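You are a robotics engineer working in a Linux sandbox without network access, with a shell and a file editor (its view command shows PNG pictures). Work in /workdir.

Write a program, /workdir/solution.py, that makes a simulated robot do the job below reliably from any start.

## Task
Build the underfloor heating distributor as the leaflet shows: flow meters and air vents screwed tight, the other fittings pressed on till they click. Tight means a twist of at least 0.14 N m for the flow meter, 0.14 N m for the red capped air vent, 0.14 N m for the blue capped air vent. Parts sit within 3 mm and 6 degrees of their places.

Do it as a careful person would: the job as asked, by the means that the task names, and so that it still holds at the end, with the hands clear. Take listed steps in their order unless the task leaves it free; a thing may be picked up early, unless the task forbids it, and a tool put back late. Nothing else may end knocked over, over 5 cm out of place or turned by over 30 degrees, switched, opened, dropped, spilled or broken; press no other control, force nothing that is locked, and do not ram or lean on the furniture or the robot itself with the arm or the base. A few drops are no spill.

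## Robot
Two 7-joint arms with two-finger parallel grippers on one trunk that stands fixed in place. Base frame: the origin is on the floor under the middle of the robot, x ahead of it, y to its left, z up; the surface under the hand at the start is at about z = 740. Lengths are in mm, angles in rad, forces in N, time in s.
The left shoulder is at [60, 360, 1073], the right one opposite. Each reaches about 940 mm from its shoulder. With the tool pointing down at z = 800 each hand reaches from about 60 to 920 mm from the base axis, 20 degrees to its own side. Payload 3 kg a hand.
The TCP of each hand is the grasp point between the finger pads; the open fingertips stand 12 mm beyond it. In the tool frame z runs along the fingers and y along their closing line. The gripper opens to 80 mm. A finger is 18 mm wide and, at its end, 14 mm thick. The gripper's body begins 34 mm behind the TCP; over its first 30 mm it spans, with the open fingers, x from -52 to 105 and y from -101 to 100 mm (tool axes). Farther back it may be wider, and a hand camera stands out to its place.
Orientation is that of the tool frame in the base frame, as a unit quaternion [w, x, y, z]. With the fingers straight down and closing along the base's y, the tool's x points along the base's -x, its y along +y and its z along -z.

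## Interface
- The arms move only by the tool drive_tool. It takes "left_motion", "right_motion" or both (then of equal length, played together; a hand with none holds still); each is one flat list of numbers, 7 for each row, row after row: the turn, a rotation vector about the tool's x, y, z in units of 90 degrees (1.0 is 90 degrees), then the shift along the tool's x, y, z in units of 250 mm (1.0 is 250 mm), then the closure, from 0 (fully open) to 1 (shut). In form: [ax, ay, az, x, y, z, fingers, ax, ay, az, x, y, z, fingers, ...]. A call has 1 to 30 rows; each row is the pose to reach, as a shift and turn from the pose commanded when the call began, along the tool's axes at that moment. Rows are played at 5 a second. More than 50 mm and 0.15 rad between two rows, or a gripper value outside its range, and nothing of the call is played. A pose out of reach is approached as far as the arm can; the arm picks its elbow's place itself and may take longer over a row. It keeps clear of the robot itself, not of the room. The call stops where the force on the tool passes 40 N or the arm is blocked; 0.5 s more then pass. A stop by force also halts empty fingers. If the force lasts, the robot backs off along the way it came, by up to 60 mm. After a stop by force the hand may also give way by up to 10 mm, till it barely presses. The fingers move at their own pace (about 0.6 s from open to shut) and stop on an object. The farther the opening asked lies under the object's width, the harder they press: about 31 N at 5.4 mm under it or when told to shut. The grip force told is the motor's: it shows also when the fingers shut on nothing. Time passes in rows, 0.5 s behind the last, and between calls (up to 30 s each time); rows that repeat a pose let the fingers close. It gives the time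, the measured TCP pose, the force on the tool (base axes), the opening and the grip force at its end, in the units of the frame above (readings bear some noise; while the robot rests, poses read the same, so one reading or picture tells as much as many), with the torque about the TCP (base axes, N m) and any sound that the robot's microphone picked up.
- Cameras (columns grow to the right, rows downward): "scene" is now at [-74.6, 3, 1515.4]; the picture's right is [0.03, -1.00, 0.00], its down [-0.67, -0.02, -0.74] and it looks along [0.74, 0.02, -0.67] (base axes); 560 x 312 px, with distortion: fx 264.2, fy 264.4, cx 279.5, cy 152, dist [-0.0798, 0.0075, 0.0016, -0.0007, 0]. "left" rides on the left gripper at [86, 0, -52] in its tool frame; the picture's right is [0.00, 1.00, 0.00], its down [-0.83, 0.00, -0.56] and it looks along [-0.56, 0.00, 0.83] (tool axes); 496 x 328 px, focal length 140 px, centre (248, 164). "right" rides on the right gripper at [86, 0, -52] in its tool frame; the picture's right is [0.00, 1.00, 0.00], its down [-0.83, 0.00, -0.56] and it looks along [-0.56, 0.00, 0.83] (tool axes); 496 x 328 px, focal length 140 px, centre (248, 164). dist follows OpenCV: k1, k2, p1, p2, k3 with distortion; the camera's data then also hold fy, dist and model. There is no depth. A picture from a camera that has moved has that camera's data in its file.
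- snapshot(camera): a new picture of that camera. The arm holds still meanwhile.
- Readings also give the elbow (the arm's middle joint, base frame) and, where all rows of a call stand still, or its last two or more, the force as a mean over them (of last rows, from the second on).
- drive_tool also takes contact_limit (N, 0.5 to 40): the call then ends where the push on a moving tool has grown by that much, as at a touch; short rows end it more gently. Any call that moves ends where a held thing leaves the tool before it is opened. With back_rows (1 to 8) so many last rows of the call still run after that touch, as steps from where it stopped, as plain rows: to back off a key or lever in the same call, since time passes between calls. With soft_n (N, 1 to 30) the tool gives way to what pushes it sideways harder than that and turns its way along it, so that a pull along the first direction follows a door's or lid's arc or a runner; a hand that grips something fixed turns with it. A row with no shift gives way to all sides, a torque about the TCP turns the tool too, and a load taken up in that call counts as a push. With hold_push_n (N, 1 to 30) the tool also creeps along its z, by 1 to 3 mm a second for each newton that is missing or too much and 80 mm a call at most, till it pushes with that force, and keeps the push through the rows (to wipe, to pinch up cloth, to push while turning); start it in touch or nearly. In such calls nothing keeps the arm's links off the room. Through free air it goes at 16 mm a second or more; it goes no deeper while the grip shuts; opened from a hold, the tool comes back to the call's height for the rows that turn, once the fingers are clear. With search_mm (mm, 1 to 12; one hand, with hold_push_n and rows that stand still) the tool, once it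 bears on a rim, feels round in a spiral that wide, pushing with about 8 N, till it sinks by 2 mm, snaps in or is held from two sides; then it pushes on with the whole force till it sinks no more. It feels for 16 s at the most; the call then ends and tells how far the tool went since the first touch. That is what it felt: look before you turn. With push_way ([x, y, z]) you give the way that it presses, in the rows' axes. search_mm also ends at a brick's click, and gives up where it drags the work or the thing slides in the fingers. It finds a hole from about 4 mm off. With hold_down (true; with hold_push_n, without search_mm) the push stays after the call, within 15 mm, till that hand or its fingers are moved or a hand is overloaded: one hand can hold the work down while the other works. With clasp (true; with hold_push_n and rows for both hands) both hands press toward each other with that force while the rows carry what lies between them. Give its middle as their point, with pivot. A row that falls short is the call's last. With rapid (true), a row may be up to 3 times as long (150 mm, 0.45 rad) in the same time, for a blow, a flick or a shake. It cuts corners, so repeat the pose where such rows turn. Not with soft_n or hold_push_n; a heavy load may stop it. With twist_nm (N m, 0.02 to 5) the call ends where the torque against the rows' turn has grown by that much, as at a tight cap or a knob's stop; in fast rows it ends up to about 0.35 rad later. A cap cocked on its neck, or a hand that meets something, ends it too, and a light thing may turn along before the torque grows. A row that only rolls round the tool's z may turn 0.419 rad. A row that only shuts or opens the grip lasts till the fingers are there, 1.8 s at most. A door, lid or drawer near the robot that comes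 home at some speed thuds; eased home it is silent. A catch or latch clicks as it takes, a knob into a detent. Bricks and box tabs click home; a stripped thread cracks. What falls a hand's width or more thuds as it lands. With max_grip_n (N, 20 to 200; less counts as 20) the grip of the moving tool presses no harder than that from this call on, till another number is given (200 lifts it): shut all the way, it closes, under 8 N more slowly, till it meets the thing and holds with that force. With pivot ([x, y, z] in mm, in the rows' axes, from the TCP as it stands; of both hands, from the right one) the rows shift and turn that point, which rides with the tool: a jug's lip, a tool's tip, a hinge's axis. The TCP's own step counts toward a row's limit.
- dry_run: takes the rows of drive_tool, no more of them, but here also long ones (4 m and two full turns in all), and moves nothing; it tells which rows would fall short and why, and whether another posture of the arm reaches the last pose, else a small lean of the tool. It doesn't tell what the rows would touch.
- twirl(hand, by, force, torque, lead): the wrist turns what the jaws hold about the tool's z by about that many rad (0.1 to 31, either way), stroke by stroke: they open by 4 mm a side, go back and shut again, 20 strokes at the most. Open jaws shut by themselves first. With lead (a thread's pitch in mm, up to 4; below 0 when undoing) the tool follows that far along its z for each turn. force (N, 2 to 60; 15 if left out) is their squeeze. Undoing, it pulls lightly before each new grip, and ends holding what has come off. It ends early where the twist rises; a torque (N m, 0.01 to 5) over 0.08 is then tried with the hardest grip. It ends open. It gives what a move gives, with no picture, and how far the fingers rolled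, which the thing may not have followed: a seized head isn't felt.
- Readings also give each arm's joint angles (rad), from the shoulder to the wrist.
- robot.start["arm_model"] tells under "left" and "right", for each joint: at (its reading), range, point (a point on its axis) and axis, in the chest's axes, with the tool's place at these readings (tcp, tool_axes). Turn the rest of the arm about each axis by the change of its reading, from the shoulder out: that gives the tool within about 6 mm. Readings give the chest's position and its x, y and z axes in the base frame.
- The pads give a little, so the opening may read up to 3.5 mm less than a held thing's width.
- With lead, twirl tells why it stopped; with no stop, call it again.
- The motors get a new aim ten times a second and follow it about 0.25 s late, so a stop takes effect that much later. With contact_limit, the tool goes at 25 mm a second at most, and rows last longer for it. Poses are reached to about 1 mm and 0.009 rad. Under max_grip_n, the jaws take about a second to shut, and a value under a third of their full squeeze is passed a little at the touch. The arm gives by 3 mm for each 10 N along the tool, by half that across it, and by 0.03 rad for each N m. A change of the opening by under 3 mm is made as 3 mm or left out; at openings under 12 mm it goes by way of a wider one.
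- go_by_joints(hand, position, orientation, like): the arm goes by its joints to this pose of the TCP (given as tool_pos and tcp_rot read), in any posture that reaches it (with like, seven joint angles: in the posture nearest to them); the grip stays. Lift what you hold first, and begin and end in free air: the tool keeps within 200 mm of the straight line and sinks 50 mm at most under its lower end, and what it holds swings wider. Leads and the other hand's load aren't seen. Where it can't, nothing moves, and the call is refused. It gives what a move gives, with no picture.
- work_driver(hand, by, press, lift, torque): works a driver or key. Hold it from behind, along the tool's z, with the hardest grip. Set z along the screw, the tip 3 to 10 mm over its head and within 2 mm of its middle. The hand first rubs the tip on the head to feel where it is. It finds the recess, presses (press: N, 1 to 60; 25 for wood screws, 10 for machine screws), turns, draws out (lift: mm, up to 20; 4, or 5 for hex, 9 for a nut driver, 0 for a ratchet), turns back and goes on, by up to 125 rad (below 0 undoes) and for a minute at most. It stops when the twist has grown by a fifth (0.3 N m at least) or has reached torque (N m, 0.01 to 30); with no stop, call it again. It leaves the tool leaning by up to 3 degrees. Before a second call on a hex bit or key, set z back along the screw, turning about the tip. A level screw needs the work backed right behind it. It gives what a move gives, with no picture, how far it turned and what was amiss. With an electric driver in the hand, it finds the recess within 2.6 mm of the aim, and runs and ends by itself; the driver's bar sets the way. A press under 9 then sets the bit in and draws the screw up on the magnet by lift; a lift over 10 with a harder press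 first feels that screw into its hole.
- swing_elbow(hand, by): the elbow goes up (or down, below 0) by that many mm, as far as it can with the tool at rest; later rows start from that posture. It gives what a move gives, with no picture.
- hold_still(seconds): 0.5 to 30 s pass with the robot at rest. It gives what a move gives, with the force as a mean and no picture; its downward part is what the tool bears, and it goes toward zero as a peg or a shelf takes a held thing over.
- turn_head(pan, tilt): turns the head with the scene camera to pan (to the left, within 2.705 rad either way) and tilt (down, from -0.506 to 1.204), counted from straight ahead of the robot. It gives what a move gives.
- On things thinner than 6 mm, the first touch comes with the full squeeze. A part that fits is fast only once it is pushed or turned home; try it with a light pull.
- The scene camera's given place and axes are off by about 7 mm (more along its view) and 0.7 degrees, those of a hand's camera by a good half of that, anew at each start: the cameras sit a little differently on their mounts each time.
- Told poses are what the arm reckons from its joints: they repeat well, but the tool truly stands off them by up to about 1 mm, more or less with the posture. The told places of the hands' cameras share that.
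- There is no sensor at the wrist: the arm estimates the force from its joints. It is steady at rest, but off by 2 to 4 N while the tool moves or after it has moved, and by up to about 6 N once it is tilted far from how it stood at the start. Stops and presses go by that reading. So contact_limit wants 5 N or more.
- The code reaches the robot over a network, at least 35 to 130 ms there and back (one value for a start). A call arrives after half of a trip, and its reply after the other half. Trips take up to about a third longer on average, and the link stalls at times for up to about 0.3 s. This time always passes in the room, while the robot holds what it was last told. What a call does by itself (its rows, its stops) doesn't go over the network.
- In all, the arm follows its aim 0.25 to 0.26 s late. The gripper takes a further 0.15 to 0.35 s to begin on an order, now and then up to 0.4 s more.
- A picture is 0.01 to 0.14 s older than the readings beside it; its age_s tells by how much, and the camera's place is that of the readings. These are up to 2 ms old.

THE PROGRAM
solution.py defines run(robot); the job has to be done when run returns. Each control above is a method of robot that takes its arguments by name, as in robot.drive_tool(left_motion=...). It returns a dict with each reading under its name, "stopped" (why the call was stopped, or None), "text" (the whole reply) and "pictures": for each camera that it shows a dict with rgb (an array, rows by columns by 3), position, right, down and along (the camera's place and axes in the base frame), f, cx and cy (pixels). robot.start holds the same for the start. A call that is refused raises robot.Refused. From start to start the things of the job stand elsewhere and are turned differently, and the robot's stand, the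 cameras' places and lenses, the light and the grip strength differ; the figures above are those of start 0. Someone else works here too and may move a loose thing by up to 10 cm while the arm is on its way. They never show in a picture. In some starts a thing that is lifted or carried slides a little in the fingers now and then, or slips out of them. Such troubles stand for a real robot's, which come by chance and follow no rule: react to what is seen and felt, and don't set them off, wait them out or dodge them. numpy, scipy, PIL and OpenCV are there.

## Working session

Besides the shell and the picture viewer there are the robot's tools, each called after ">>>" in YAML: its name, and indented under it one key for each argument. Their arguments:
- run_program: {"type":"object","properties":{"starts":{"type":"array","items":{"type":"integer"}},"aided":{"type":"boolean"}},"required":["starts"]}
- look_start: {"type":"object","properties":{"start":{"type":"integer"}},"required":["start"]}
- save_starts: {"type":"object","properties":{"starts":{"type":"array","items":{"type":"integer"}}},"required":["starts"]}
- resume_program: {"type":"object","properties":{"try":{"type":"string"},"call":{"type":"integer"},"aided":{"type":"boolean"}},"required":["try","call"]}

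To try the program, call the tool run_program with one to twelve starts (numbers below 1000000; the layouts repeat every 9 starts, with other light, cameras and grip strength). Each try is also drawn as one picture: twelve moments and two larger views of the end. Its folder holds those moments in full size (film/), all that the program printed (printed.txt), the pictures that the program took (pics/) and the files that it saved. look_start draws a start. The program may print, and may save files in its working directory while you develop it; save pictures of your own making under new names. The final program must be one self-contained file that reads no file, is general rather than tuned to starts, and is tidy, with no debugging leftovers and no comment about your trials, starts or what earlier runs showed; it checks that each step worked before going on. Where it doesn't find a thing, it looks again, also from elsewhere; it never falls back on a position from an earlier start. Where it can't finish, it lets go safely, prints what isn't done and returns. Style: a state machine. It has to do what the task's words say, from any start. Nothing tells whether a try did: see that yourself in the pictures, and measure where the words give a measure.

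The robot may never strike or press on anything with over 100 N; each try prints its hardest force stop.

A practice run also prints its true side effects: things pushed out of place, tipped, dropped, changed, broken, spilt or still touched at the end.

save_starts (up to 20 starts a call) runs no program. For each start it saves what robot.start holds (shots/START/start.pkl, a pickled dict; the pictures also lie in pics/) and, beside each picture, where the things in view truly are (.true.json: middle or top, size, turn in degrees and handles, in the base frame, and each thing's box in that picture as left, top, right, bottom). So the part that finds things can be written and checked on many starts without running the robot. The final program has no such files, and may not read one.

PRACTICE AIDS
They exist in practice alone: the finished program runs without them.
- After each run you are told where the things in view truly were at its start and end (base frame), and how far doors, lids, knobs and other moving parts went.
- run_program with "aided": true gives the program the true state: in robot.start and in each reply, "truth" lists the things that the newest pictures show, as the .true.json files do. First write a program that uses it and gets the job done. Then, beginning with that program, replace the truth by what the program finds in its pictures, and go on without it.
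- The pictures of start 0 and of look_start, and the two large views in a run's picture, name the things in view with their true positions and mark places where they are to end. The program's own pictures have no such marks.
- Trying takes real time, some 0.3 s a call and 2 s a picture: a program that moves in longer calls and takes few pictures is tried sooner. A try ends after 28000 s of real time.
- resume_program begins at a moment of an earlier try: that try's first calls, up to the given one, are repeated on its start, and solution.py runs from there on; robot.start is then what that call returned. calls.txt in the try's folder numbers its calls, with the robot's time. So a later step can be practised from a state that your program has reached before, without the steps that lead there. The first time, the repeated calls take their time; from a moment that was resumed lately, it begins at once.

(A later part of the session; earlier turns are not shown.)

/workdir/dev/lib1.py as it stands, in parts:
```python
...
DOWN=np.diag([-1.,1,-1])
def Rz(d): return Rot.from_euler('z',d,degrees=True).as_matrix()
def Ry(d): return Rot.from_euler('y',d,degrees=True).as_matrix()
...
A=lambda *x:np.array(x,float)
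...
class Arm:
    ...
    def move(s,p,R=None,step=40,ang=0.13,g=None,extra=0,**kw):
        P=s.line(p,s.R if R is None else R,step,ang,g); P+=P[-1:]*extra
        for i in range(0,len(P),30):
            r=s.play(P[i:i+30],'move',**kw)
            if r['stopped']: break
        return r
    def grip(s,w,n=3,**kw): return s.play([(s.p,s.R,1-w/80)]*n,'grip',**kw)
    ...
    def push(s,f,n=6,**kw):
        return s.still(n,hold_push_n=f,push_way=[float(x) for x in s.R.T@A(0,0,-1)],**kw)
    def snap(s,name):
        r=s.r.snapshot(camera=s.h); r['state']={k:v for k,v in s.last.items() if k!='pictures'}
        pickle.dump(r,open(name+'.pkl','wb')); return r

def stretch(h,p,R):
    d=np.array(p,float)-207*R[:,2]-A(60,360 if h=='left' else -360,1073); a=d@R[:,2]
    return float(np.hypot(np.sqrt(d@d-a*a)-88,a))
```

```bash
cd /workdir; ls; ls dev runs; cat dev/lib1.py; cat dev/e3.py
```

```text
dev
pics
runs
shots
solution.py
start0
v
dev:
cal0.py
cal5.pkl
cal_run5.pkl
e1.py
e2.py
e3.py
geo.py
lib0.py
lib1.py
show.py
t1.py
t2.py

runs:
002_start1
003_start0
004_start0
005_start0
006_start0
007_start0
008_start0
009_start0
010_start0
011_start0
012_start0
import numpy as np, pickle, cv2
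from scipy.spatial.transform import Rotation as Rot
np.set_printoptions(precision=2,suppress=True,linewidth=200)
def q2R(q): return Rot.from_quat([q[1],q[2],q[3],q[0]]).as_matrix()
DOWN=np.diag([-1.,1,-1])
def Rz(d): return Rot.from_euler('z',d,degrees=True).as_matrix()
def Ry(d): return Rot.from_euler('y',d,degrees=True).as_matrix()
def Rx(d): return Rot.from_euler('x',d,degrees=True).as_matrix()
A=lambda *x:np.array(x,float)
SKIP=('left_','right_','time','chest','head','right joints','left joints')
class Arm:
    def __init__(s,robot,h):
        s.r=robot; s.h=h; s.last=robot.start; s.sync(); s.g=1-s.last[h+'_opening']/80
        if s.last[h+'_finger_force']>5: s.g=1
        s.g=min(1,max(0,s.g))
    def sync(s): s.p,s.R=s.meas()
    def meas(s): return np.array(s.last[s.h+'_tool_pos'],float), q2R(s.last[s.h+'_tcp_rot'])
    def row(s,p,R,g): return [*(Rot.from_matrix(s.R.T@R).as_rotvec()/(np.pi/2)),*(s.R.T@(p-s.p)/250),g]
    def log(s,tag,r):
        s.last=r; p,R=s.meas(); h=s.h
        extra=[l for l in r['text'].split('\n') if not l.startswith(SKIP) or ' hand ' in l]
        print(r['time'],tag,h,p,'e',p-s.p,Rot.from_matrix(R@s.R.T).as_rotvec()*1000//1,'F',r[h+'_wrist_force'],'T',r[h+'_ft_torque'],'o',r[h+'_opening'],r[h+'_finger_force'],'|',[e[:150] for e in extra])
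    def play(s,poses,tag='',**kw):
        r=s.r.drive_tool(**{s.h+'_motion':[float(x) for q in poses for x in s.row(*q)]},**kw)
        s.p,s.R,s.g=poses[-1]; s.log(tag,r)
        if r['stopped'] or 'hold_push_n' in kw or 'out of reach' in r['text']: s.sync()
        return r
    def line(s,p,R,step=40,ang=0.13,g=None):
        p=np.array(p,float); rv=Rot.from_matrix(s.R.T@R).as_rotvec()
        n=max(1,int(np.ceil(max(np.linalg.norm(p-s.p)/step,np.linalg.norm(rv)/ang))))
        return [(s.p+(p-s.p)*k/n,s.R@Rot.from_rotvec(rv*k/n).as_matrix(),s.g if g is None else g) for k in range(1,n+1)]
    def move(s,p,R=None,step=40,ang=0.13,g=None,extra=0,**kw):
        P=s.line(p,s.R if R is None else R,step,ang,g); P+=P[-1:]*extra
        for i in range(0,len(P),30):
            r=s.play(P[i:i+30],'move',**kw)
            if r['stopped']: break
        return r
    def grip(s,w,n=3,**kw): return s.play([(s.p,s.R,1-w/80)]*n,'grip',**kw)
    def still(s,n=3,**kw): return s.play([(s.p,s.R,s.g)]*n,'still',**kw)
    def push(s,f,n=6,**kw):
        return s.still(n,hold_push_n=f,push_way=[float(x) for x in s.R.T@A(0,0,-1)],**kw)
    def snap(s,name):
        r=s.r.snapshot(camera=s.h); r['state']={k:v for k,v in s.last.items() if k!='pictures'}
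        pickle.dump(r,open(name+'.pkl','wb')); return r

def stretch(h,p,R):
    d=np.array(p,float)-207*R[:,2]-A(60,360 if h=='left' else -360,1073); a=d@R[:,2]
    return float(np.hypot(np.sqrt(d@d-a*a)-88,a))
def run(robot):
    r=Arm(robot,'right'); l=Arm(robot,'left')
    for a,s,y0,yb,seat in ((l,1,235.5,32,A(806,-24,824)),(r,-1,-289.5,12,A(710,-24,796))):
        R=Ry(-35)@Rx(-s*12)@Rz(s*90)@DOWN; c=A(930,y0+yb,782); off=-3.5*R[:,2]; p=c+off
        print(stretch(a.h,p,R))
        a.move([760,s*300,950],Rz(s*85)@DOWN)
        a.move(p-R[:,2]*80,R,g=1-60/80)
        a.move(p,R,step=10,contact_limit=8)
        a.grip(0,5); a.snap(a.h+'0')
        a.move(p+A(0,0,20),step=4,extra=2)
        a.play([(p+A(0,0,20+(20 if i%4<2 else 0)),R,1) for i in range(16)],'shake')
        a.play([(p+A(0,(15 if i%4<2 else -15),20),R,1) for i in range(16)],'shake')
        a.move(p+A(-20,0,120),step=20); a.snap(a.h+'1')
        q=seat+A(0,yb,0)+off
        a.move([q[0],q[1],900],step=25,extra=2); a.snap(a.h+'2')
        a.move(q+A(4,0,42),step=15,extra=2)
        a.move(q+A(4,0,20),step=2,contact_limit=10)
        a.move(q+A(0,0,42),step=15,extra=2)
        a.move(q+A(0,0,-4),step=3,contact_limit=9); a.snap(a.h+'3')
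        a.grip(60)
        a.move(a.p-R[:,2]*80); a.move([600,s*350,1000],DOWN)
```

```bash
cd /workdir; cat dev/show.py; cat dev/cal0.py; cat dev/geo.py; cat runs/012_start0/calls.txt | tail -8; ls runs/012_start0; ls shots/0 shots/0/pics
```

```text
import sys,pickle,cv2,numpy as np
# usage: show.py out scale rot(0/1) cols files...
out,scale,rot,cols=sys.argv[1],float(sys.argv[2]),int(sys.argv[3]),int(sys.argv[4])
ims=[]
for f in sys.argv[5:]:
    crop=None
    if ':' in f: f,c=f.split(':');crop=[int(x) for x in c.split(',')]
    if f.endswith('pkl'):
        r=pickle.load(open(f,'rb')); im=list(r['pictures'].values())[0]['rgb'][:,:,::-1]
    else: im=cv2.imread(f)
    if crop: im=im[crop[1]:crop[3],crop[0]:crop[2]]
    if rot: im=im[::-1,::-1]
    ims.append(cv2.resize(np.ascontiguousarray(im),None,fx=scale,fy=scale,interpolation=cv2.INTER_CUBIC))
H=max(i.shape[0] for i in ims);W=max(i.shape[1] for i in ims)
rows=(len(ims)+cols-1)//cols
o=np.zeros((rows*H,cols*W,3),np.uint8)
for k,i in enumerate(ims): o[k//cols*H:k//cols*H+i.shape[0],k%cols*W:k%cols*W+i.shape[1]]=i
cv2.imwrite(out,o)
import pickle,glob,numpy as np,sys,cv2
sys.path.insert(0,'/workdir/dev')
from lib0 import *
from scipy.optimize import least_squares
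np.set_printoptions(precision=3,suppress=True,linewidth=200)
MOUNT_R=Rot.from_rotvec([-0.468,-0.468,1.5187]).as_matrix(); MOUNT_T=np.array([86.5,0,-51.8])
class View:
    def __init__(s,f,mode='cam'):
        r=pickle.load(open(f,'rb')); h=list(r['pictures'])[0]; p=r['pictures'][h]; s.h=h; s.name=f
        s.rgb=p['rgb']; s.f0=p['f']; s.c0=np.array([p['cx'],p['cy']]); st=r['state']; s.st=st
        s.tR=q2R(st[h+'_tcp_rot']); s.tp=np.array(st[h+'_tool_pos'])
        C=np.stack([p['right'],p['down'],p['along']],1); u,_,vt=np.linalg.svd(C); s.R0=u@vt; s.p0=np.array(p['position'])
        if mode=='tool': s.p0=s.tp+s.R0@MOUNT_R.T@MOUNT_T
        s.set(np.zeros(10))
    def set(s,x):
        s.R=s.R0@Rot.from_rotvec(x[3:6]/100).as_matrix(); s.p=s.p0+s.R0@x[:3]; s.f=s.f0+x[6]; s.c=s.c0+x[7:9]; s.k=x[9]/100
    def proj(s,P):
        q=(np.asarray(P,float)-s.p)@s.R; n=q[...,:2]/np.maximum(q[...,2:],1e-3)
        n=n*(1+s.k*(n**2).sum(-1,keepdims=True)); return n*s.f+s.c
    def rays(s,uv):
        d=(np.asarray(uv,float)-s.c)/s.f; n=d
        for _ in range(4): n=d/(1+s.k*(n**2).sum(-1,keepdims=True))
        return np.concatenate([n,np.ones_like(n[...,:1])],-1)@s.R.T
    def hit(s,uv,z):
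        d=s.rays(uv); return s.p+d*((z-s.p[2])/d[...,2:])
X0,X1,Y0,Y1=330,900,-560,560
def rect(v,z):
    gx,gy=np.meshgrid(np.arange(X0,X1),np.arange(Y0,Y1),indexing='ij')
    P=np.stack([gx,gy,np.full(gx.shape,z)],-1).astype(float); uv=v.proj(P).astype(np.float32)
    g=np.log(v.rgb.astype(np.float32)[...,2]+8)
    im=cv2.remap(g,uv[...,0],uv[...,1],cv2.INTER_CUBIC)
    d=(P-v.p)@v.R[:,2]
    u,w=uv[...,0],uv[...,1]
    foot=np.maximum(np.hypot(np.gradient(u,axis=0),np.gradient(w,axis=0)),1e-6),np.maximum(np.hypot(np.gradient(u,axis=1),np.gradient(w,axis=1)),1e-6)
    res=1/np.minimum(*foot)
    ok=(d>20)&(u>3)&(u<492)&(w>3)&(w<200)&(res<3.0)
    c=cv2.remap(v.rgb,uv[...,0],uv[...,1],cv2.INTER_LINEAR).astype(np.float32)+1
    r_,g_,b_=c[...,0],c[...,1],c[...,2]
    obj=(b_>r_*1.15)|(g_<r_*0.55)|(c.max(-1)<55)|(b_<0.3*r_)
    ok&=~(cv2.dilate(obj.astype(np.uint8),np.ones((15,15)))>0)
    ok&=~((gx>640)&(abs(gy+18)<150))
    hp=cv2.GaussianBlur(im,(0,0),1.3)-cv2.GaussianBlur(im,(0,0),6)
    return hp,cv2.erode(ok.astype(np.uint8),np.ones((33,33)))>0,res
def match(views,z,search):
    R=[rect(v,z) for v in views]; H=14
    res=np.stack([np.where(r[1],r[2],9) for r in R]); best=res.argmin(0); cnt=(res<9).sum(0)
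    score=np.zeros(cnt.shape,np.float32)
    for i,r in enumerate(R): score=np.where((best==i)&(cnt>=2),cv2.cornerMinEigenVal(r[0],15),score)
    pk=(score==cv2.dilate(score,np.ones((21,21))))&(score>0); I,J=np.nonzero(pk); o=np.argsort(-score[I,J])[:150]
    obs=[]
    for k,(i,j) in enumerate(zip(I[o],J[o])):
        m=H+search
        if i<m or j<m or i+m+1>X1-X0 or j+m+1>Y1-Y0: continue
        T=R[best[i,j]][0][i-H:i+H+1,j-H:j+H+1]; got=[]
        for n,r in enumerate(R):
            if not r[1][i,j]: continue
            c=cv2.matchTemplate(r[0][i-m:i+m+1,j-m:j+m+1],T,cv2.TM_CCOEFF_NORMED)
            a,b=np.unravel_index(c.argmax(),c.shape)
            if c[a,b]<0.75 or min(a,b)==0 or max(a,b)==2*search: continue
            g=np.array([c[a+1,b]-c[a-1,b],c[a,b+1]-c[a,b-1]])/2; xy=(c[a+1,b+1]+c[a-1,b-1]-c[a+1,b-1]-c[a-1,b+1])/4
            Hs=np.array([[c[a+1,b]+c[a-1,b]-2*c[a,b],xy],[xy,c[a,b+1]+c[a,b-1]-2*c[a,b]]]); d=-np.linalg.solve(Hs,g)
            if abs(d).max()>1: continue
            got.append((k,n,*views[n].proj([X0+i+a-search+d[0],Y0+j+b-search+d[1],z]),r[2][i,j]))
        if len(got)>1: obs+=got
    return np.array(obs)
def solve(views,obs,x0,free,pv=0):
    K=np.unique(obs[:,0],return_inverse=True)[1]; N=obs[:,1].astype(int); w=1/(0.3+0.3*obs[:,4])
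    def fun(y,full=False):
        x=x0.copy(); x[free]=y[:len(free)]; P=np.zeros((len(obs),2)); e=y[len(free):].reshape(-1,3) if pv else np.zeros((len(views),3))
        for n,v in enumerate(views):
            v.set(x); v.p=v.p+e[n]; P[N==n]=v.hit(obs[N==n,2:4],740+x[10])[:,:2]
        M=np.stack([np.bincount(K,P[:,a]*w*w)/np.bincount(K,w*w) for a in (0,1)],1)
        if full: return P-M[K],x,e
        return np.r_[((P-M[K])*w[:,None]).ravel(),e.ravel()/max(pv,1e-9)]
    s=least_squares(fun,np.r_[x0[free],np.zeros(3*len(views) if pv else 0)],loss='cauchy',f_scale=0.7)
    r,x,e=fun(s.x,True)
    return x,r,N,e,s
if __name__=='__main__':
  out={}
  for h in 'rl':
    views=[View(f) for f in sorted(glob.glob('runs/005_start0/%s*.pkl'%h))]
    x=np.zeros(11)
    for search in (12,4,3):
        obs=match(views,740+x[10],search); x,r,N,e,s=solve(views,obs,x,[0,1,2,3,4,5,6,10])
        print(h,len(obs),x,np.median(np.linalg.norm(r,axis=1)),s.cost)
    for mode in ('cam','tool'):
      vs=[View(v.name,mode) for v in views]
      for free,pv in (([0,1,2,3,4,5,10],0),([0,1,2,3,4,5,6,10],0),([0,1,2,3,4,5,7,8,10],0),(list(range(11)),0),(list(range(11)),0.3)):
        x1,r,N,e,s=solve(vs,obs,np.zeros(11),free,pv); print(mode,pv,x1,np.median(np.linalg.norm(r,axis=1)).round(3),round(s.cost,1))
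        if pv==0 and len(free)==11: out[h,mode]=x1
      print(e.T)
  pickle.dump(out,open('dev/cal_run5.pkl','wb'))
from cal0 import *
import os
def load5():
    fn='/workdir/dev/cal5.pkl'
    V={os.path.basename(f)[:3]:View(f) for f in sorted(glob.glob('/workdir/runs/005_start0/[lr]*.pkl'))}
    if not os.path.exists(fn):
        out={}
        for h in 'rl':
            views=[v for k,v in V.items() if k[0]==h]; x=np.zeros(11); x[7:9]=-.5
            for search in (12,4,3):
                obs=match(views,740+x[10],search); x,r,N,e,s=solve(views,obs,x,[0,1,2,3,4,5,10],0.3)
            out[h]=x; print(x)
        pickle.dump(out,open(fn,'wb'))
    out=pickle.load(open(fn,'rb'))
    for k,v in V.items(): v.set(out[k[0]])
    return V,out
def tri(rs):
    A=0;b=0
    for o,d in rs:
        d=d/np.linalg.norm(d);M=np.eye(3)-np.outer(d,d);A=A+M;b=b+M@o
    return np.linalg.solve(A,b)
def ortho(v,o,a,b,la,lb,s=4,grid=10):
    """plane picture: origin o (top left), unit axes a (right), b (down), lengths"""
    o,a,b=map(lambda x:np.array(x,float),(o,a,b))
    i,j=np.meshgrid(np.arange(int(la*s))/s,np.arange(int(lb*s))/s)
    uv=v.proj(o+i[...,None]*a+j[...,None]*b).astype(np.float32)
    im=cv2.remap(np.ascontiguousarray(v.rgb[...,::-1]),uv[...,0],uv[...,1],cv2.INTER_CUBIC)
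    im=(255*(im/255.)**0.7).astype(np.uint8)
    ov=im.copy()
    for ax,l,hor in ((a,la,0),(b,lb,1)):
        k=np.argmax(abs(ax))
        for t in np.arange(0,l,1):
            c=o[k]+t*ax[k]
            if abs(c/grid-round(c/grid))<1e-6:
                p=int(t*s)
                cv2.line(ov,(0,p) if hor else (p,0),(9999,p) if hor else (p,9999),(0,255,0),1)
    im=cv2.addWeighted(im,.8,ov,.2,0)
    for ax,l,hor in ((a,la,0),(b,lb,1)):
        k=np.argmax(abs(ax))
        for t in np.arange(0,l,1):
            c=o[k]+t*ax[k]
            if abs(c/grid-round(c/grid))<1e-6 and (hor or s*grid>35 or round(c/grid)%2==0):
                p=int(t*s); cv2.putText(im,'%d'%c,(0,p+4) if hor else (p-12,12),0,.4,(0,255,255),1)
    return im
33 68.2 s drive_tool
34 70.5 s drive_tool
35 71.7 s drive_tool
36 75.8 s drive_tool
37 75.9 s snapshot
38 77.4 s drive_tool
39 78.4 s drive_tool
40 81.7 s drive_tool
calls.txt
film
film.png
left0.pkl
left1.pkl
left2.pkl
left3.pkl
pics
printed.txt
right0.pkl
right1.pkl
right2.pkl
right3.pkl
solution.py
shots/0:
pics
start.pkl

shots/0/pics:
000_left.json
000_left.png
000_left.true.json
000_right.json
000_right.png
000_right.true.json
000_scene.json
000_scene.png
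000_scene.true.json
```

```bash
cd /workdir; python3 -c "
import json
d=json.load(open('shots/0/pics/000_scene.true.json'))
print(type(d))
for t in (d if isinstance(d,list) else d.get('things',d)): print(t)
"; cat runs/012_start0/printed.txt | tail -30; ls start0/pics pics
```

```text
<class 'dict'>
{'name': 'red banded manifold bar', 'centre': [930.0, 258.0, 778.0], 'size': [361.0, 41.0, 60.0], 'yaw': -90.0, 'tilt': 0, 'foot_top_z': [748.0, 808.0], 'box': [192, 117, 268, 130]}
{'name': 'blue banded manifold bar', 'centre': [930.0, -267.0, 778.0], 'size': [361.0, 41.0, 60.0], 'yaw': -90.0, 'tilt': 0, 'foot_top_z': [748.0, 808.0], 'box': [303, 119, 380, 133]}
{'name': 'bar clamp', 'centre': [566.0, 288.0, 747.0], 'size': [20.0, 56.0, 14.0], 'yaw': -123.0, 'tilt': 0, 'foot_top_z': [740.0, 754.0], 'box': [201, 180, 215, 194]}
{'name': 'bar clamp', 'centre': [606.0, 342.0, 747.0], 'size': [20.0, 56.0, 14.0], 'yaw': -94.0, 'tilt': 0, 'foot_top_z': [740.0, 754.0], 'box': [191, 172, 202, 185]}
{'name': 'bar clamp', 'centre': [598.0, -376.0, 747.0], 'size': [20.0, 56.0, 14.0], 'yaw': -52.0, 'tilt': 0, 'foot_top_z': [740.0, 754.0], 'box': [373, 179, 388, 192]}
{'name': 'bar clamp', 'centre': [744.0, -388.0, 747.0], 'size': [20.0, 56.0, 14.0], 'yaw': -95.0, 'tilt': 0, 'foot_top_z': [740.0, 754.0], 'box': [371, 153, 378, 165]}
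{'name': 'flow meter', 'centre': [729.0, 214.0, 769.0], 'size': [26.0, 26.0, 59.0], 'yaw': -76.0, 'tilt': 0, 'foot_top_z': [740.0, 799.0], 'box': [230, 147, 237, 161]}
{'name': 'flow meter', 'centre': [835.0, 234.0, 769.0], 'size': [26.0, 26.0, 59.0], 'yaw': -120.0, 'tilt': 0, 'foot_top_z': [740.0, 799.0], 'box': [230, 132, 236, 145]}
{'name': 'flow meter', 'centre': [856.0, 337.0, 769.0], 'size': [26.0, 26.0, 59.0], 'yaw': -126.0, 'tilt': 0, 'foot_top_z': [740.0, 799.0], 'box': [208, 129, 214, 141]}
{'name': 'valve actuator', 'centre': [847.0, -238.0, 765.0], 'size': [39.0, 39.0, 51.0], 'yaw': -81.0, 'tilt': 0, 'foot_top_z': [740.0, 791.0], 'box': [333, 133, 343, 146]}
{'name': 'valve actuator', 'centre': [746.0, -205.0, 765.0], 'size': [39.0, 39.0, 51.0], 'yaw': -112.0, 'tilt': 0, 'foot_top_z': [740.0, 791.0], 'box': [328, 148, 338, 161]}
{'name': 'valve actuator', 'centre': [857.0, -348.0, 765.0], 'size': [39.0, 39.0, 51.0], 'yaw': -60.0, 'tilt': 0, 'foot_top_z': [740.0, 791.0], 'box': [355, 133, 366, 145]}
{'name': 'red capped air vent', 'centre': [764.0, 160.0, 764.0], 'size': [29.0, 29.0, 49.0], 'yaw': -65.0, 'tilt': 0, 'foot_top_z': [740.0, 789.0], 'box': [243, 145, 251, 156]}
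{'name': 'blue capped air vent', 'centre': [833.0, -167.0, 764.0], 'size': [29.0, 29.0, 49.0], 'yaw': -117.0, 'tilt': 0, 'foot_top_z': [740.0, 789.0], 'box': [318, 136, 325, 146]}
{'name': 'red dial thermometer', 'centre': [730.0, 291.0, 751.0], 'size': [34.0, 34.0, 22.0], 'yaw': -97.0, 'tilt': 0, 'foot_top_z': [740.0, 762.0], 'box': [212, 152, 220, 160]}
{'name': 'blue dial thermometer', 'centre': [734.0, -290.0, 751.0], 'size': [34.0, 34.0, 22.0], 'yaw': -63.0, 'tilt': 0, 'foot_top_z': [740.0, 762.0], 'box': [348, 155, 356, 163]}
10.4 grip left [927.7 268.7 784.5] e [-0.34  0.47 -0.3 ] [ 1. -1. -4.] F [-1.0, 1.2, 2.8] T [0.21, 0.33, 0.08] o 44.3 30.5 | []
12.4 move left [927.9 268.6 803.9] e [-0.14  0.37 -0.9 ] [ 2.  0. -4.] F [0.4, -0.3, -5.7] T [0.17, 0.02, 0.04] o 44.3 30.9 | []
16.3 shake left [927.5 268.6 803.9] e [-0.54  0.37 -0.9 ] [ 2.  0. -4.] F [0.5, -0.1, -4.7] T [0.25, 0.1, 0.06] o 44.3 31.5 | []
20.0 shake left [927.6 252.8 804.6] e [-0.44 -0.43 -0.2 ] [-2.  1. -2.] F [0.6, 0.3, -4.3] T [0.28, 0.16, -0.1] o 44.3 31.1 | []
21.9 move left [907.3 268.6 904. ] e [-0.74  0.37 -0.8 ] [-2.  1. -2.] F [1.1, -0.6, -5.1] T [0.34, 0.09, 0.08] o 44.3 30.7 | []
25.4 move left [803.8   9.1 899.7] e [-0.24  0.37 -0.3 ] [-2.  1. -2.] F [0.9, -0.1, -5.1] T [0.3, -0.04, 0.11] o 44.3 31.4 | []
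27.0 move left [807.8   9.1 868.9] e [-0.24  0.37  0.1 ] [-2.  1.  0.] F [1.3, 0.0, -5.8] T [0.14, 0.08, 0.04] o 44.3 30.9 | []
29.5 move left [807.8   9.2 859. ] e [-0.24  0.47 12.2 ] [ -4. -11.  -4.] F [1.5, -0.5, -2.7] T [0.42, -0.07, 0.13] o 44.3 31.1 | ["stopped in row 10 (left hand): the force on the tool changed by as much as was asked; the commanded pose now lies on the row's line, as far along as t"]
30.6 move left [804.5   8.9 868. ] e [ 0.46  0.17 -0.8 ] [ 3. 11. -1.] F [1.0, 0.3, -4.4] T [0.34, 0.08, -0.01] o 44.3 30.3 | []
34.4 move left [804.2   8.9 826.6] e [0.16 0.17 3.8 ] [ 0.  8. -1.] F [3.2, -0.3, 3.2] T [0.16, 0.25, 0.09] o 44.3 31.1 | []
36.9 grip left [803.8   9.  826.5] e [-0.24  0.27  3.7 ] [ 0. 14.  0.] F [1.0, -0.3, 0.5] T [0.14, 0.11, 0.0] o 60.3 0.1 | []
37.8 move left [759.   24.8 886. ] e [-0.15 -0.56 -0.9 ] [ 0.  8. -1.] F [1.6, -1.0, 0.8] T [0.23, 0.14, 0.15] o 60.3 0.1 | []
41.0 move left [ 599.7  349.2 1004.1] e [-0.3 -0.8  4.1] [3. 7. 1.] F [0.8, -0.1, 1.2] T [0.07, -0.21, -0.04] o 60.3 0.3 | []
701.9019288967817
43.9 move right [ 760.3 -299.8  949.4] e [ 0.3  0.2 -0.6] [ 2. -3. -7.] F [0.2, -0.1, 0.3] T [-0.05, 0.19, -0.09] o 80.0 0.1 | []
45.5 move right [ 883.8 -293.   850.5] e [0.65 1.86 1.6 ] [-7.  1. -3.] F [-0.2, 1.8, 0.1] T [-0.23, 0.01, -0.15] o 60.1 0.1 | []
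49.2 move right [ 928.6 -278.2  784.7] e [ 0.56  0.03 -0.1 ] [-6.  2. -3.] F [1.2, 0.8, 0.6] T [-0.39, 0.21, -0.13] o 60.1 0.1 | []
51.2 grip right [ 928.3 -277.9  784.3] e [ 0.26  0.33 -0.5 ] [ 0.  3. -4.] F [3.1, 1.0, 0.2] T [-0.21, 0.3, -0.06] o 44.2 31.1 | []
53.2 move right [ 928.4 -278.5  804.1] e [ 0.36 -0.27 -0.7 ] [ 0.  3. -4.] F [1.3, 0.3, -5.3] T [-0.26, 0.36, -0.03] o 44.2 30.7 | []
57.0 shake right [ 928.2 -278.   804.2] e [ 0.16  0.23 -0.6 ] [-2.  4. -3.] F [0.8, -0.3, -6.6] T [-0.38, 0.14, 0.01] o 44.2 30.9 | []
60.8 shake right [ 928.1 -292.8  803.6] e [ 0.06  0.43 -1.2 ] [-2.  4. -3.] F [1.1, -0.2, -5.1] T [-0.29, 0.25, -0.01] o 44.2 31.3 | []
62.6 move right [ 908.1 -277.8  904. ] e [ 0.06  0.43 -0.8 ] [-3.  6. -3.] F [2.3, 0.4, -5.6] T [-0.12, 0.15, 0.05] o 44.2 30.6 | []
66.4 move right [708.7 -12.7 899.9] e [ 0.66  0.03 -0.1 ] [ 0.  3. -4.] F [1.8, -0.6, -6.5] T [-0.29, 0.24, 0.05] o 44.2 30.6 | []
68.2 move right [711.9 -13.  840.3] e [-0.14 -0.27 -0.5 ] [ 0.  3. -4.] F [0.8, 2.1, -5.5] T [-0.42, 0.1, -0.15] o 44.2 30.9 | []
70.5 move right [711.9 -12.1 830.4] e [-0.14  0.63 11.6 ] [ 0. -1. -2.] F [0.9, 0.2, -3.7] T [-0.14, 0.16, 0.01] o 44.2 30.7 | ["stopped in row 9 (right hand): the force on the tool changed by as much as was asked; the commanded pose now lies on the row's line, as far along as t"]
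71.7 move right [708.3 -13.5 839.8] e [ 0.26 -0.77 -1.  ] [-2.  1.  1.] F [0.3, 1.0, -6.0] T [-0.26, 0.14, -0.12] o 44.1 30.6 | []
75.8 move right [708.2 -13.1 798.1] e [ 0.16 -0.37  3.3 ] [ 0.  3. -2.] F [0.3, -0.7, -1.3] T [-0.32, 0.3, -0.02] o 44.1 30.6 | ["stopped in row 16 (right hand): the force on the tool changed by as much as was asked; the commanded pose now lies on the row's line, as far along as "]
77.4 grip right [708.2 -13.1 798. ] e [ 0.   0.  -0.1] [0. 0. 0.] F [1.0, 0.1, 1.2] T [-0.22, 0.24, -0.06] o 60.1 0.1 | []
78.4 move right [663.5 -30.3 861.1] e [ 0.18 -0.57 -1.1 ] [ 1. -2.  0.] F [1.8, 0.4, 0.1] T [-0.37, 0.19, 0.13] o 60.1 0.3 | []
81.7 move right [ 600.8 -350.6 1000.4] e [ 0.8 -0.6  0.4] [-1. -2.  1.] F [0.4, -0.3, -0.2] T [-0.18, 0.1, -0.13] o 60.1 0.1 | []
pics:

start0/pics:
000_left.json
000_left.png
000_right.json
000_right.png
000_scene.json
000_scene.png
```

View /workdir/runs/012_start0/film.png

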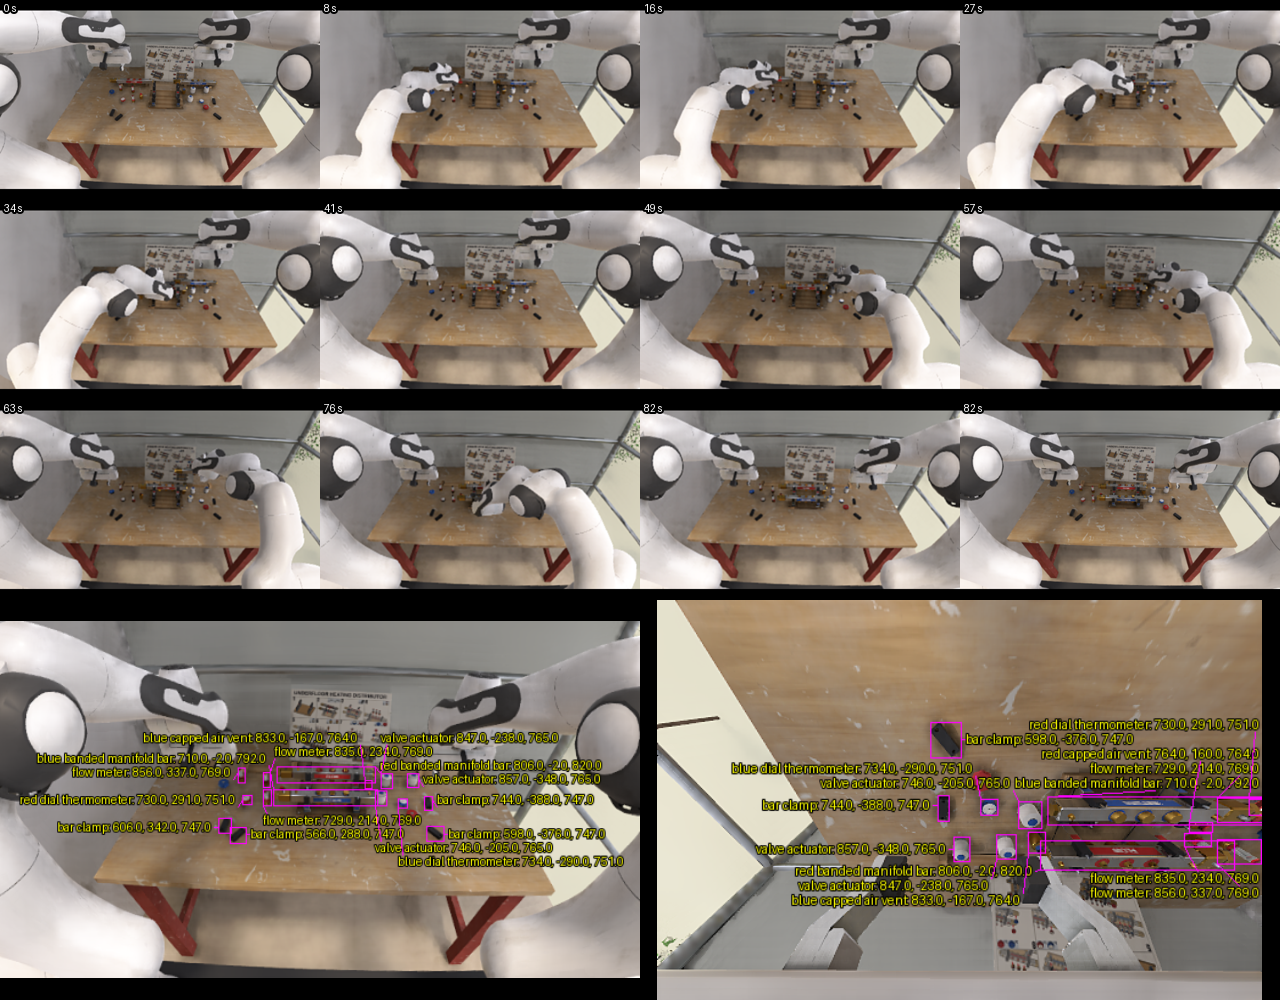

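```bash
cd /workdir; cat > dev/e4.py <<'EOF'
def run(robot):
    r=Arm(robot,'right'); l=Arm(robot,'left')
    jobs=((r,(598,-376),38,(710,-112.5,812),(0,0),0),(r,(744,-388),-5,(806,-112.5,840),(2.5,0),15),(l,(566,288),-33,(710,63.5,812),(0,2.5),0),(l,(606,342),-4,(806,63.5,840),(-1.2,-1.2),15))
    for k,(a,xy,yaw,to,off,lean) in enumerate(jobs):
        R0=Ry(-lean)@DOWN; R=Rz(yaw)@R0; o=A(0,0,13.5)-3.5*R0[:,2]
        p=A(*xy,740)+Rz(yaw)@o
        a.move(p+A(0,0,60),R,g=1-45/80); a.snap('c%d_0'%k)
        a.move(p,step=10,contact_limit=8); a.grip(0,3)
        a.move(p+A(0,0,150),step=30); a.snap('c%d_1'%k)
        q=A(*to)+o+A(*off,0); print(stretch(a.h,q,R0))
        a.move(q+A(0,0,45),R0); a.move(q+A(0,0,14),extra=2); a.snap('c%d_2'%k)
        a.move(q+A(0,0,-3),step=2,contact_limit=6)
        for f in (8,15,25):
            a.push(f,6)
        a.snap('c%d_3'%k)
        if a.p[2]>q[2]+2:
            a.push(25,6,search_mm=4)
        a.grip(40); a.move(a.p+A(0,0,70)); a.snap('c%d_4'%k)
        a.move([600,350 if a is l else -350,950],DOWN)
EOF
cat dev/lib1.py dev/e4.py > solution.py
```

```text
(no output)
```

>>> resume_program:
  try: "012_start0"
  call: 40

```text
start 0: the program ran to its end; ended at 195 s after 73 calls; force stops 0; side effects: none; picture: runs/013_start0/film.png
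truly, at the start (base frame, mm): red banded manifold bar middle [930.0, 258.0, 778.0], turned -90.0 degrees; blue banded manifold bar middle [930.0, -267.0, 778.0], turned -90.0 degrees; bar clamp middle [566.0, 288.0, 747.0], turned -123.0 degrees; bar clamp middle [606.0, 342.0, 747.0], turned -94.0 degrees; bar clamp middle [598.0, -376.0, 747.0], turned -52.0 degrees; bar clamp middle [744.0, -388.0, 747.0], turned -95.0 degrees; flow meter middle [729.0, 214.0, 769.0], turned -76.0 degrees; flow meter middle [835.0, 234.0, 769.0], turned -120.0 degrees; flow meter middle [856.0, 337.0, 769.0], turned -126.0 degrees; valve actuator middle [847.0, -238.0, 765.0], turned -81.0 degrees; valve actuator middle [746.0, -205.0, 765.0], turned -112.0 degrees; valve actuator middle [857.0, -348.0, 765.0], turned -60.0 degrees; red capped air vent middle [764.0, 160.0, 764.0], turned -65.0 degrees; blue capped air vent middle [833.0, -167.0, 764.0], turned -117.0 degrees; red dial thermometer middle [730.0, 291.0, 751.0], turned -97.0 degrees; blue dial thermometer middle [734.0, -290.0, 751.0], turned -63.0 degrees
truly, at the end (base frame, mm): red banded manifold bar middle [806.0, -1.0, 820.0], turned -90.0 degrees; blue banded manifold bar middle [566.0, 276.0, 767.0], turned -98.0 degrees; bar clamp middle [481.0, 275.0, 747.0], turned -124.0 degrees; bar clamp middle [521.0, 212.0, 747.0], turned 177.0 degrees; bar clamp middle [821.0, -105.0, 851.0], turned -70.0 degrees; flow meter middle [729.0, 214.0, 769.0], turned -76.0 degrees; flow meter middle [835.0, 234.0, 769.0], turned -120.0 degrees; flow meter middle [856.0, 337.0, 769.0], turned -126.0 degrees; valve actuator middle [847.0, -238.0, 765.0], turned -81.0 degrees; valve actuator middle [746.0, -205.0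, 765.0], turned -112.0 degrees; valve actuator middle [857.0, -348.0, 765.0], turned -60.0 degrees; red capped air vent middle [764.0, 160.0, 764.0], turned -65.0 degrees; blue capped air vent middle [833.0, -167.0, 764.0], turned -117.0 degrees; red dial thermometer middle [730.0, 291.0, 751.0], turned -97.0 degrees; blue dial thermometer middle [734.0, -290.0, 751.0], turned -63.0 degrees; red handwheel middle [672.0, -310.0, 751.0], turned -92.0 degrees
.4, 0.8, 9.2] T [0.14, -0.05, -0.01] o 0.0 21.6 | []
159.7 still left [709.7  65.3 824. ] e [ 0.4 -0.1  0. ] [-1. -2. -2.] F [-3.3, 0.1, 14.2] T [0.17, 0.01, -0.03] o 0.0 21.9 | []
161.5 still left [709.8  65.3 823.9] e [ 0.1  0.  -0.1] [0. 0. 0.] F [-8.0, 2.7, 24.8] T [0.22, 0.13, -0.04] o 0.0 21.8 | []
168.5 grip left [710.6  65.  824. ] e [ 0.8 -0.3  0.1] [0. 1. 0.] F [0.6, -1.2, 1.7] T [0.08, -0.12, -0.09] o 34.2 0.0 | []
169.4 move left [708.5  66.6 876.1] e [ -1.3   1.3 -17.8] [14.  5.  1.] F [0.5, -0.4, -6.1] T [0.61, 0.02, 0.02] o 34.1 0.1 | []
171.7 move left [598.4 350.5 933.9] e [ -1.6   0.5 -16.1] [ 9. -2.  1.] F [0.5, -0.3, -5.3] T [0.65, -0.07, 0.05] o 34.1 0.1 | []
173.1 move left [603.9 342.1 802.9] e [ -1.2    0.04 -13.98] [2. 0. 1.] F [1.9, 0.5, -3.4] T [0.39, -0.16, 0.05] o 39.5 0.1 | []
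174.2 move left [603.8 341.9 802.9] e [-1.3  -0.16 46.02] [ 5. -2. -1.] F [0.8, 0.0, 0.7] T [-0.28, -0.03, 0.12] o 39.6 0.1 | ["stopped in row 1 (left hand): the force on the tool changed by as much as was asked; the commanded pose now lies on the row's line, as far along as th"]
176.2 grip left [603.7 341.9 803.4] e [-0.1  0.   0.5] [-1.  0.  5.] F [0.8, -0.2, 2.5] T [0.2, 0.11, 0.12] o 0.0 24.4 | []
177.5 move left [604.6 342.9 907.1] e [-0.5   0.84  0.22] [-1.  0.  5.] F [0.4, 0.0, 0.4] T [0.18, -0.07, -0.09] o 0.0 24.1 | []
667.3242178789372
179.9 move left [805.1  63.9 902.9] e [1.21 1.6  1.02] [-1.  5.  3.] F [-0.2, 0.4, 1.3] T [0.12, -0.1, 0.1] o 0.0 24.5 | []
181.1 move left [804.8  63.6 872.2] e [0.91 1.3  1.32] [-3.  1.  3.] F [1.7, 0.1, 1.8] T [0.15, 0.13, 0.09] o 0.0 24.1 | []
183.5 move left [804.9  63.6 854.7] e [1.01 1.3  0.82] [-3.  1.  3.] F [1.1, 0.4, 2.0] T [0.11, 0.0, 0.03] o 0.0 23.4 | []
185.3 still left [804.9  63.8 853.8] e [ 1.01  1.5  -0.08] [-3. -2.  3.] F [-1.6, 2.2, 8.5] T [0.17, 0.13, 0.02] o 0.0 24.3 | []
187.0 still left [805.   63.7 853.8] e [ 0.1 -0.1  0. ] [0. 0. 0.] F [-4.2, 3.2, 14.4] T [0.2, 0.19, 0.03] o 0.0 23.9 | []
188.8 still left [805.4  63.3 853.8] e [ 0.4 -0.4  0. ] [ 0. -4.  0.] F [-6.0, 5.1, 25.7] T [0.26, 0.25, -0.02] o 0.0 23.8 | []
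191.3 grip left [805.9  63.  854.1] e [ 0.5 -0.3  0.3] [0. 0. 0.] F [0.8, -1.6, 2.8] T [0.17, 0.07, -0.11] o 39.3 0.1 | []
192.2 move left [805.   64.3 907.3] e [ -0.4   1.  -16.5] [ 0.  6. -2.] F [2.0, 0.1, 1.5] T [0.18, 0.13, 0.12] o 40.0 0.0 | []
194.7 move left [599.9 350.4 935.2] e [ -0.1   0.4 -14.8] [-4.  1. -1.] F [0.7, -1.2, 1.1] T [0.09, -0.11, 0.04] o 40.0 0.0 | []
```

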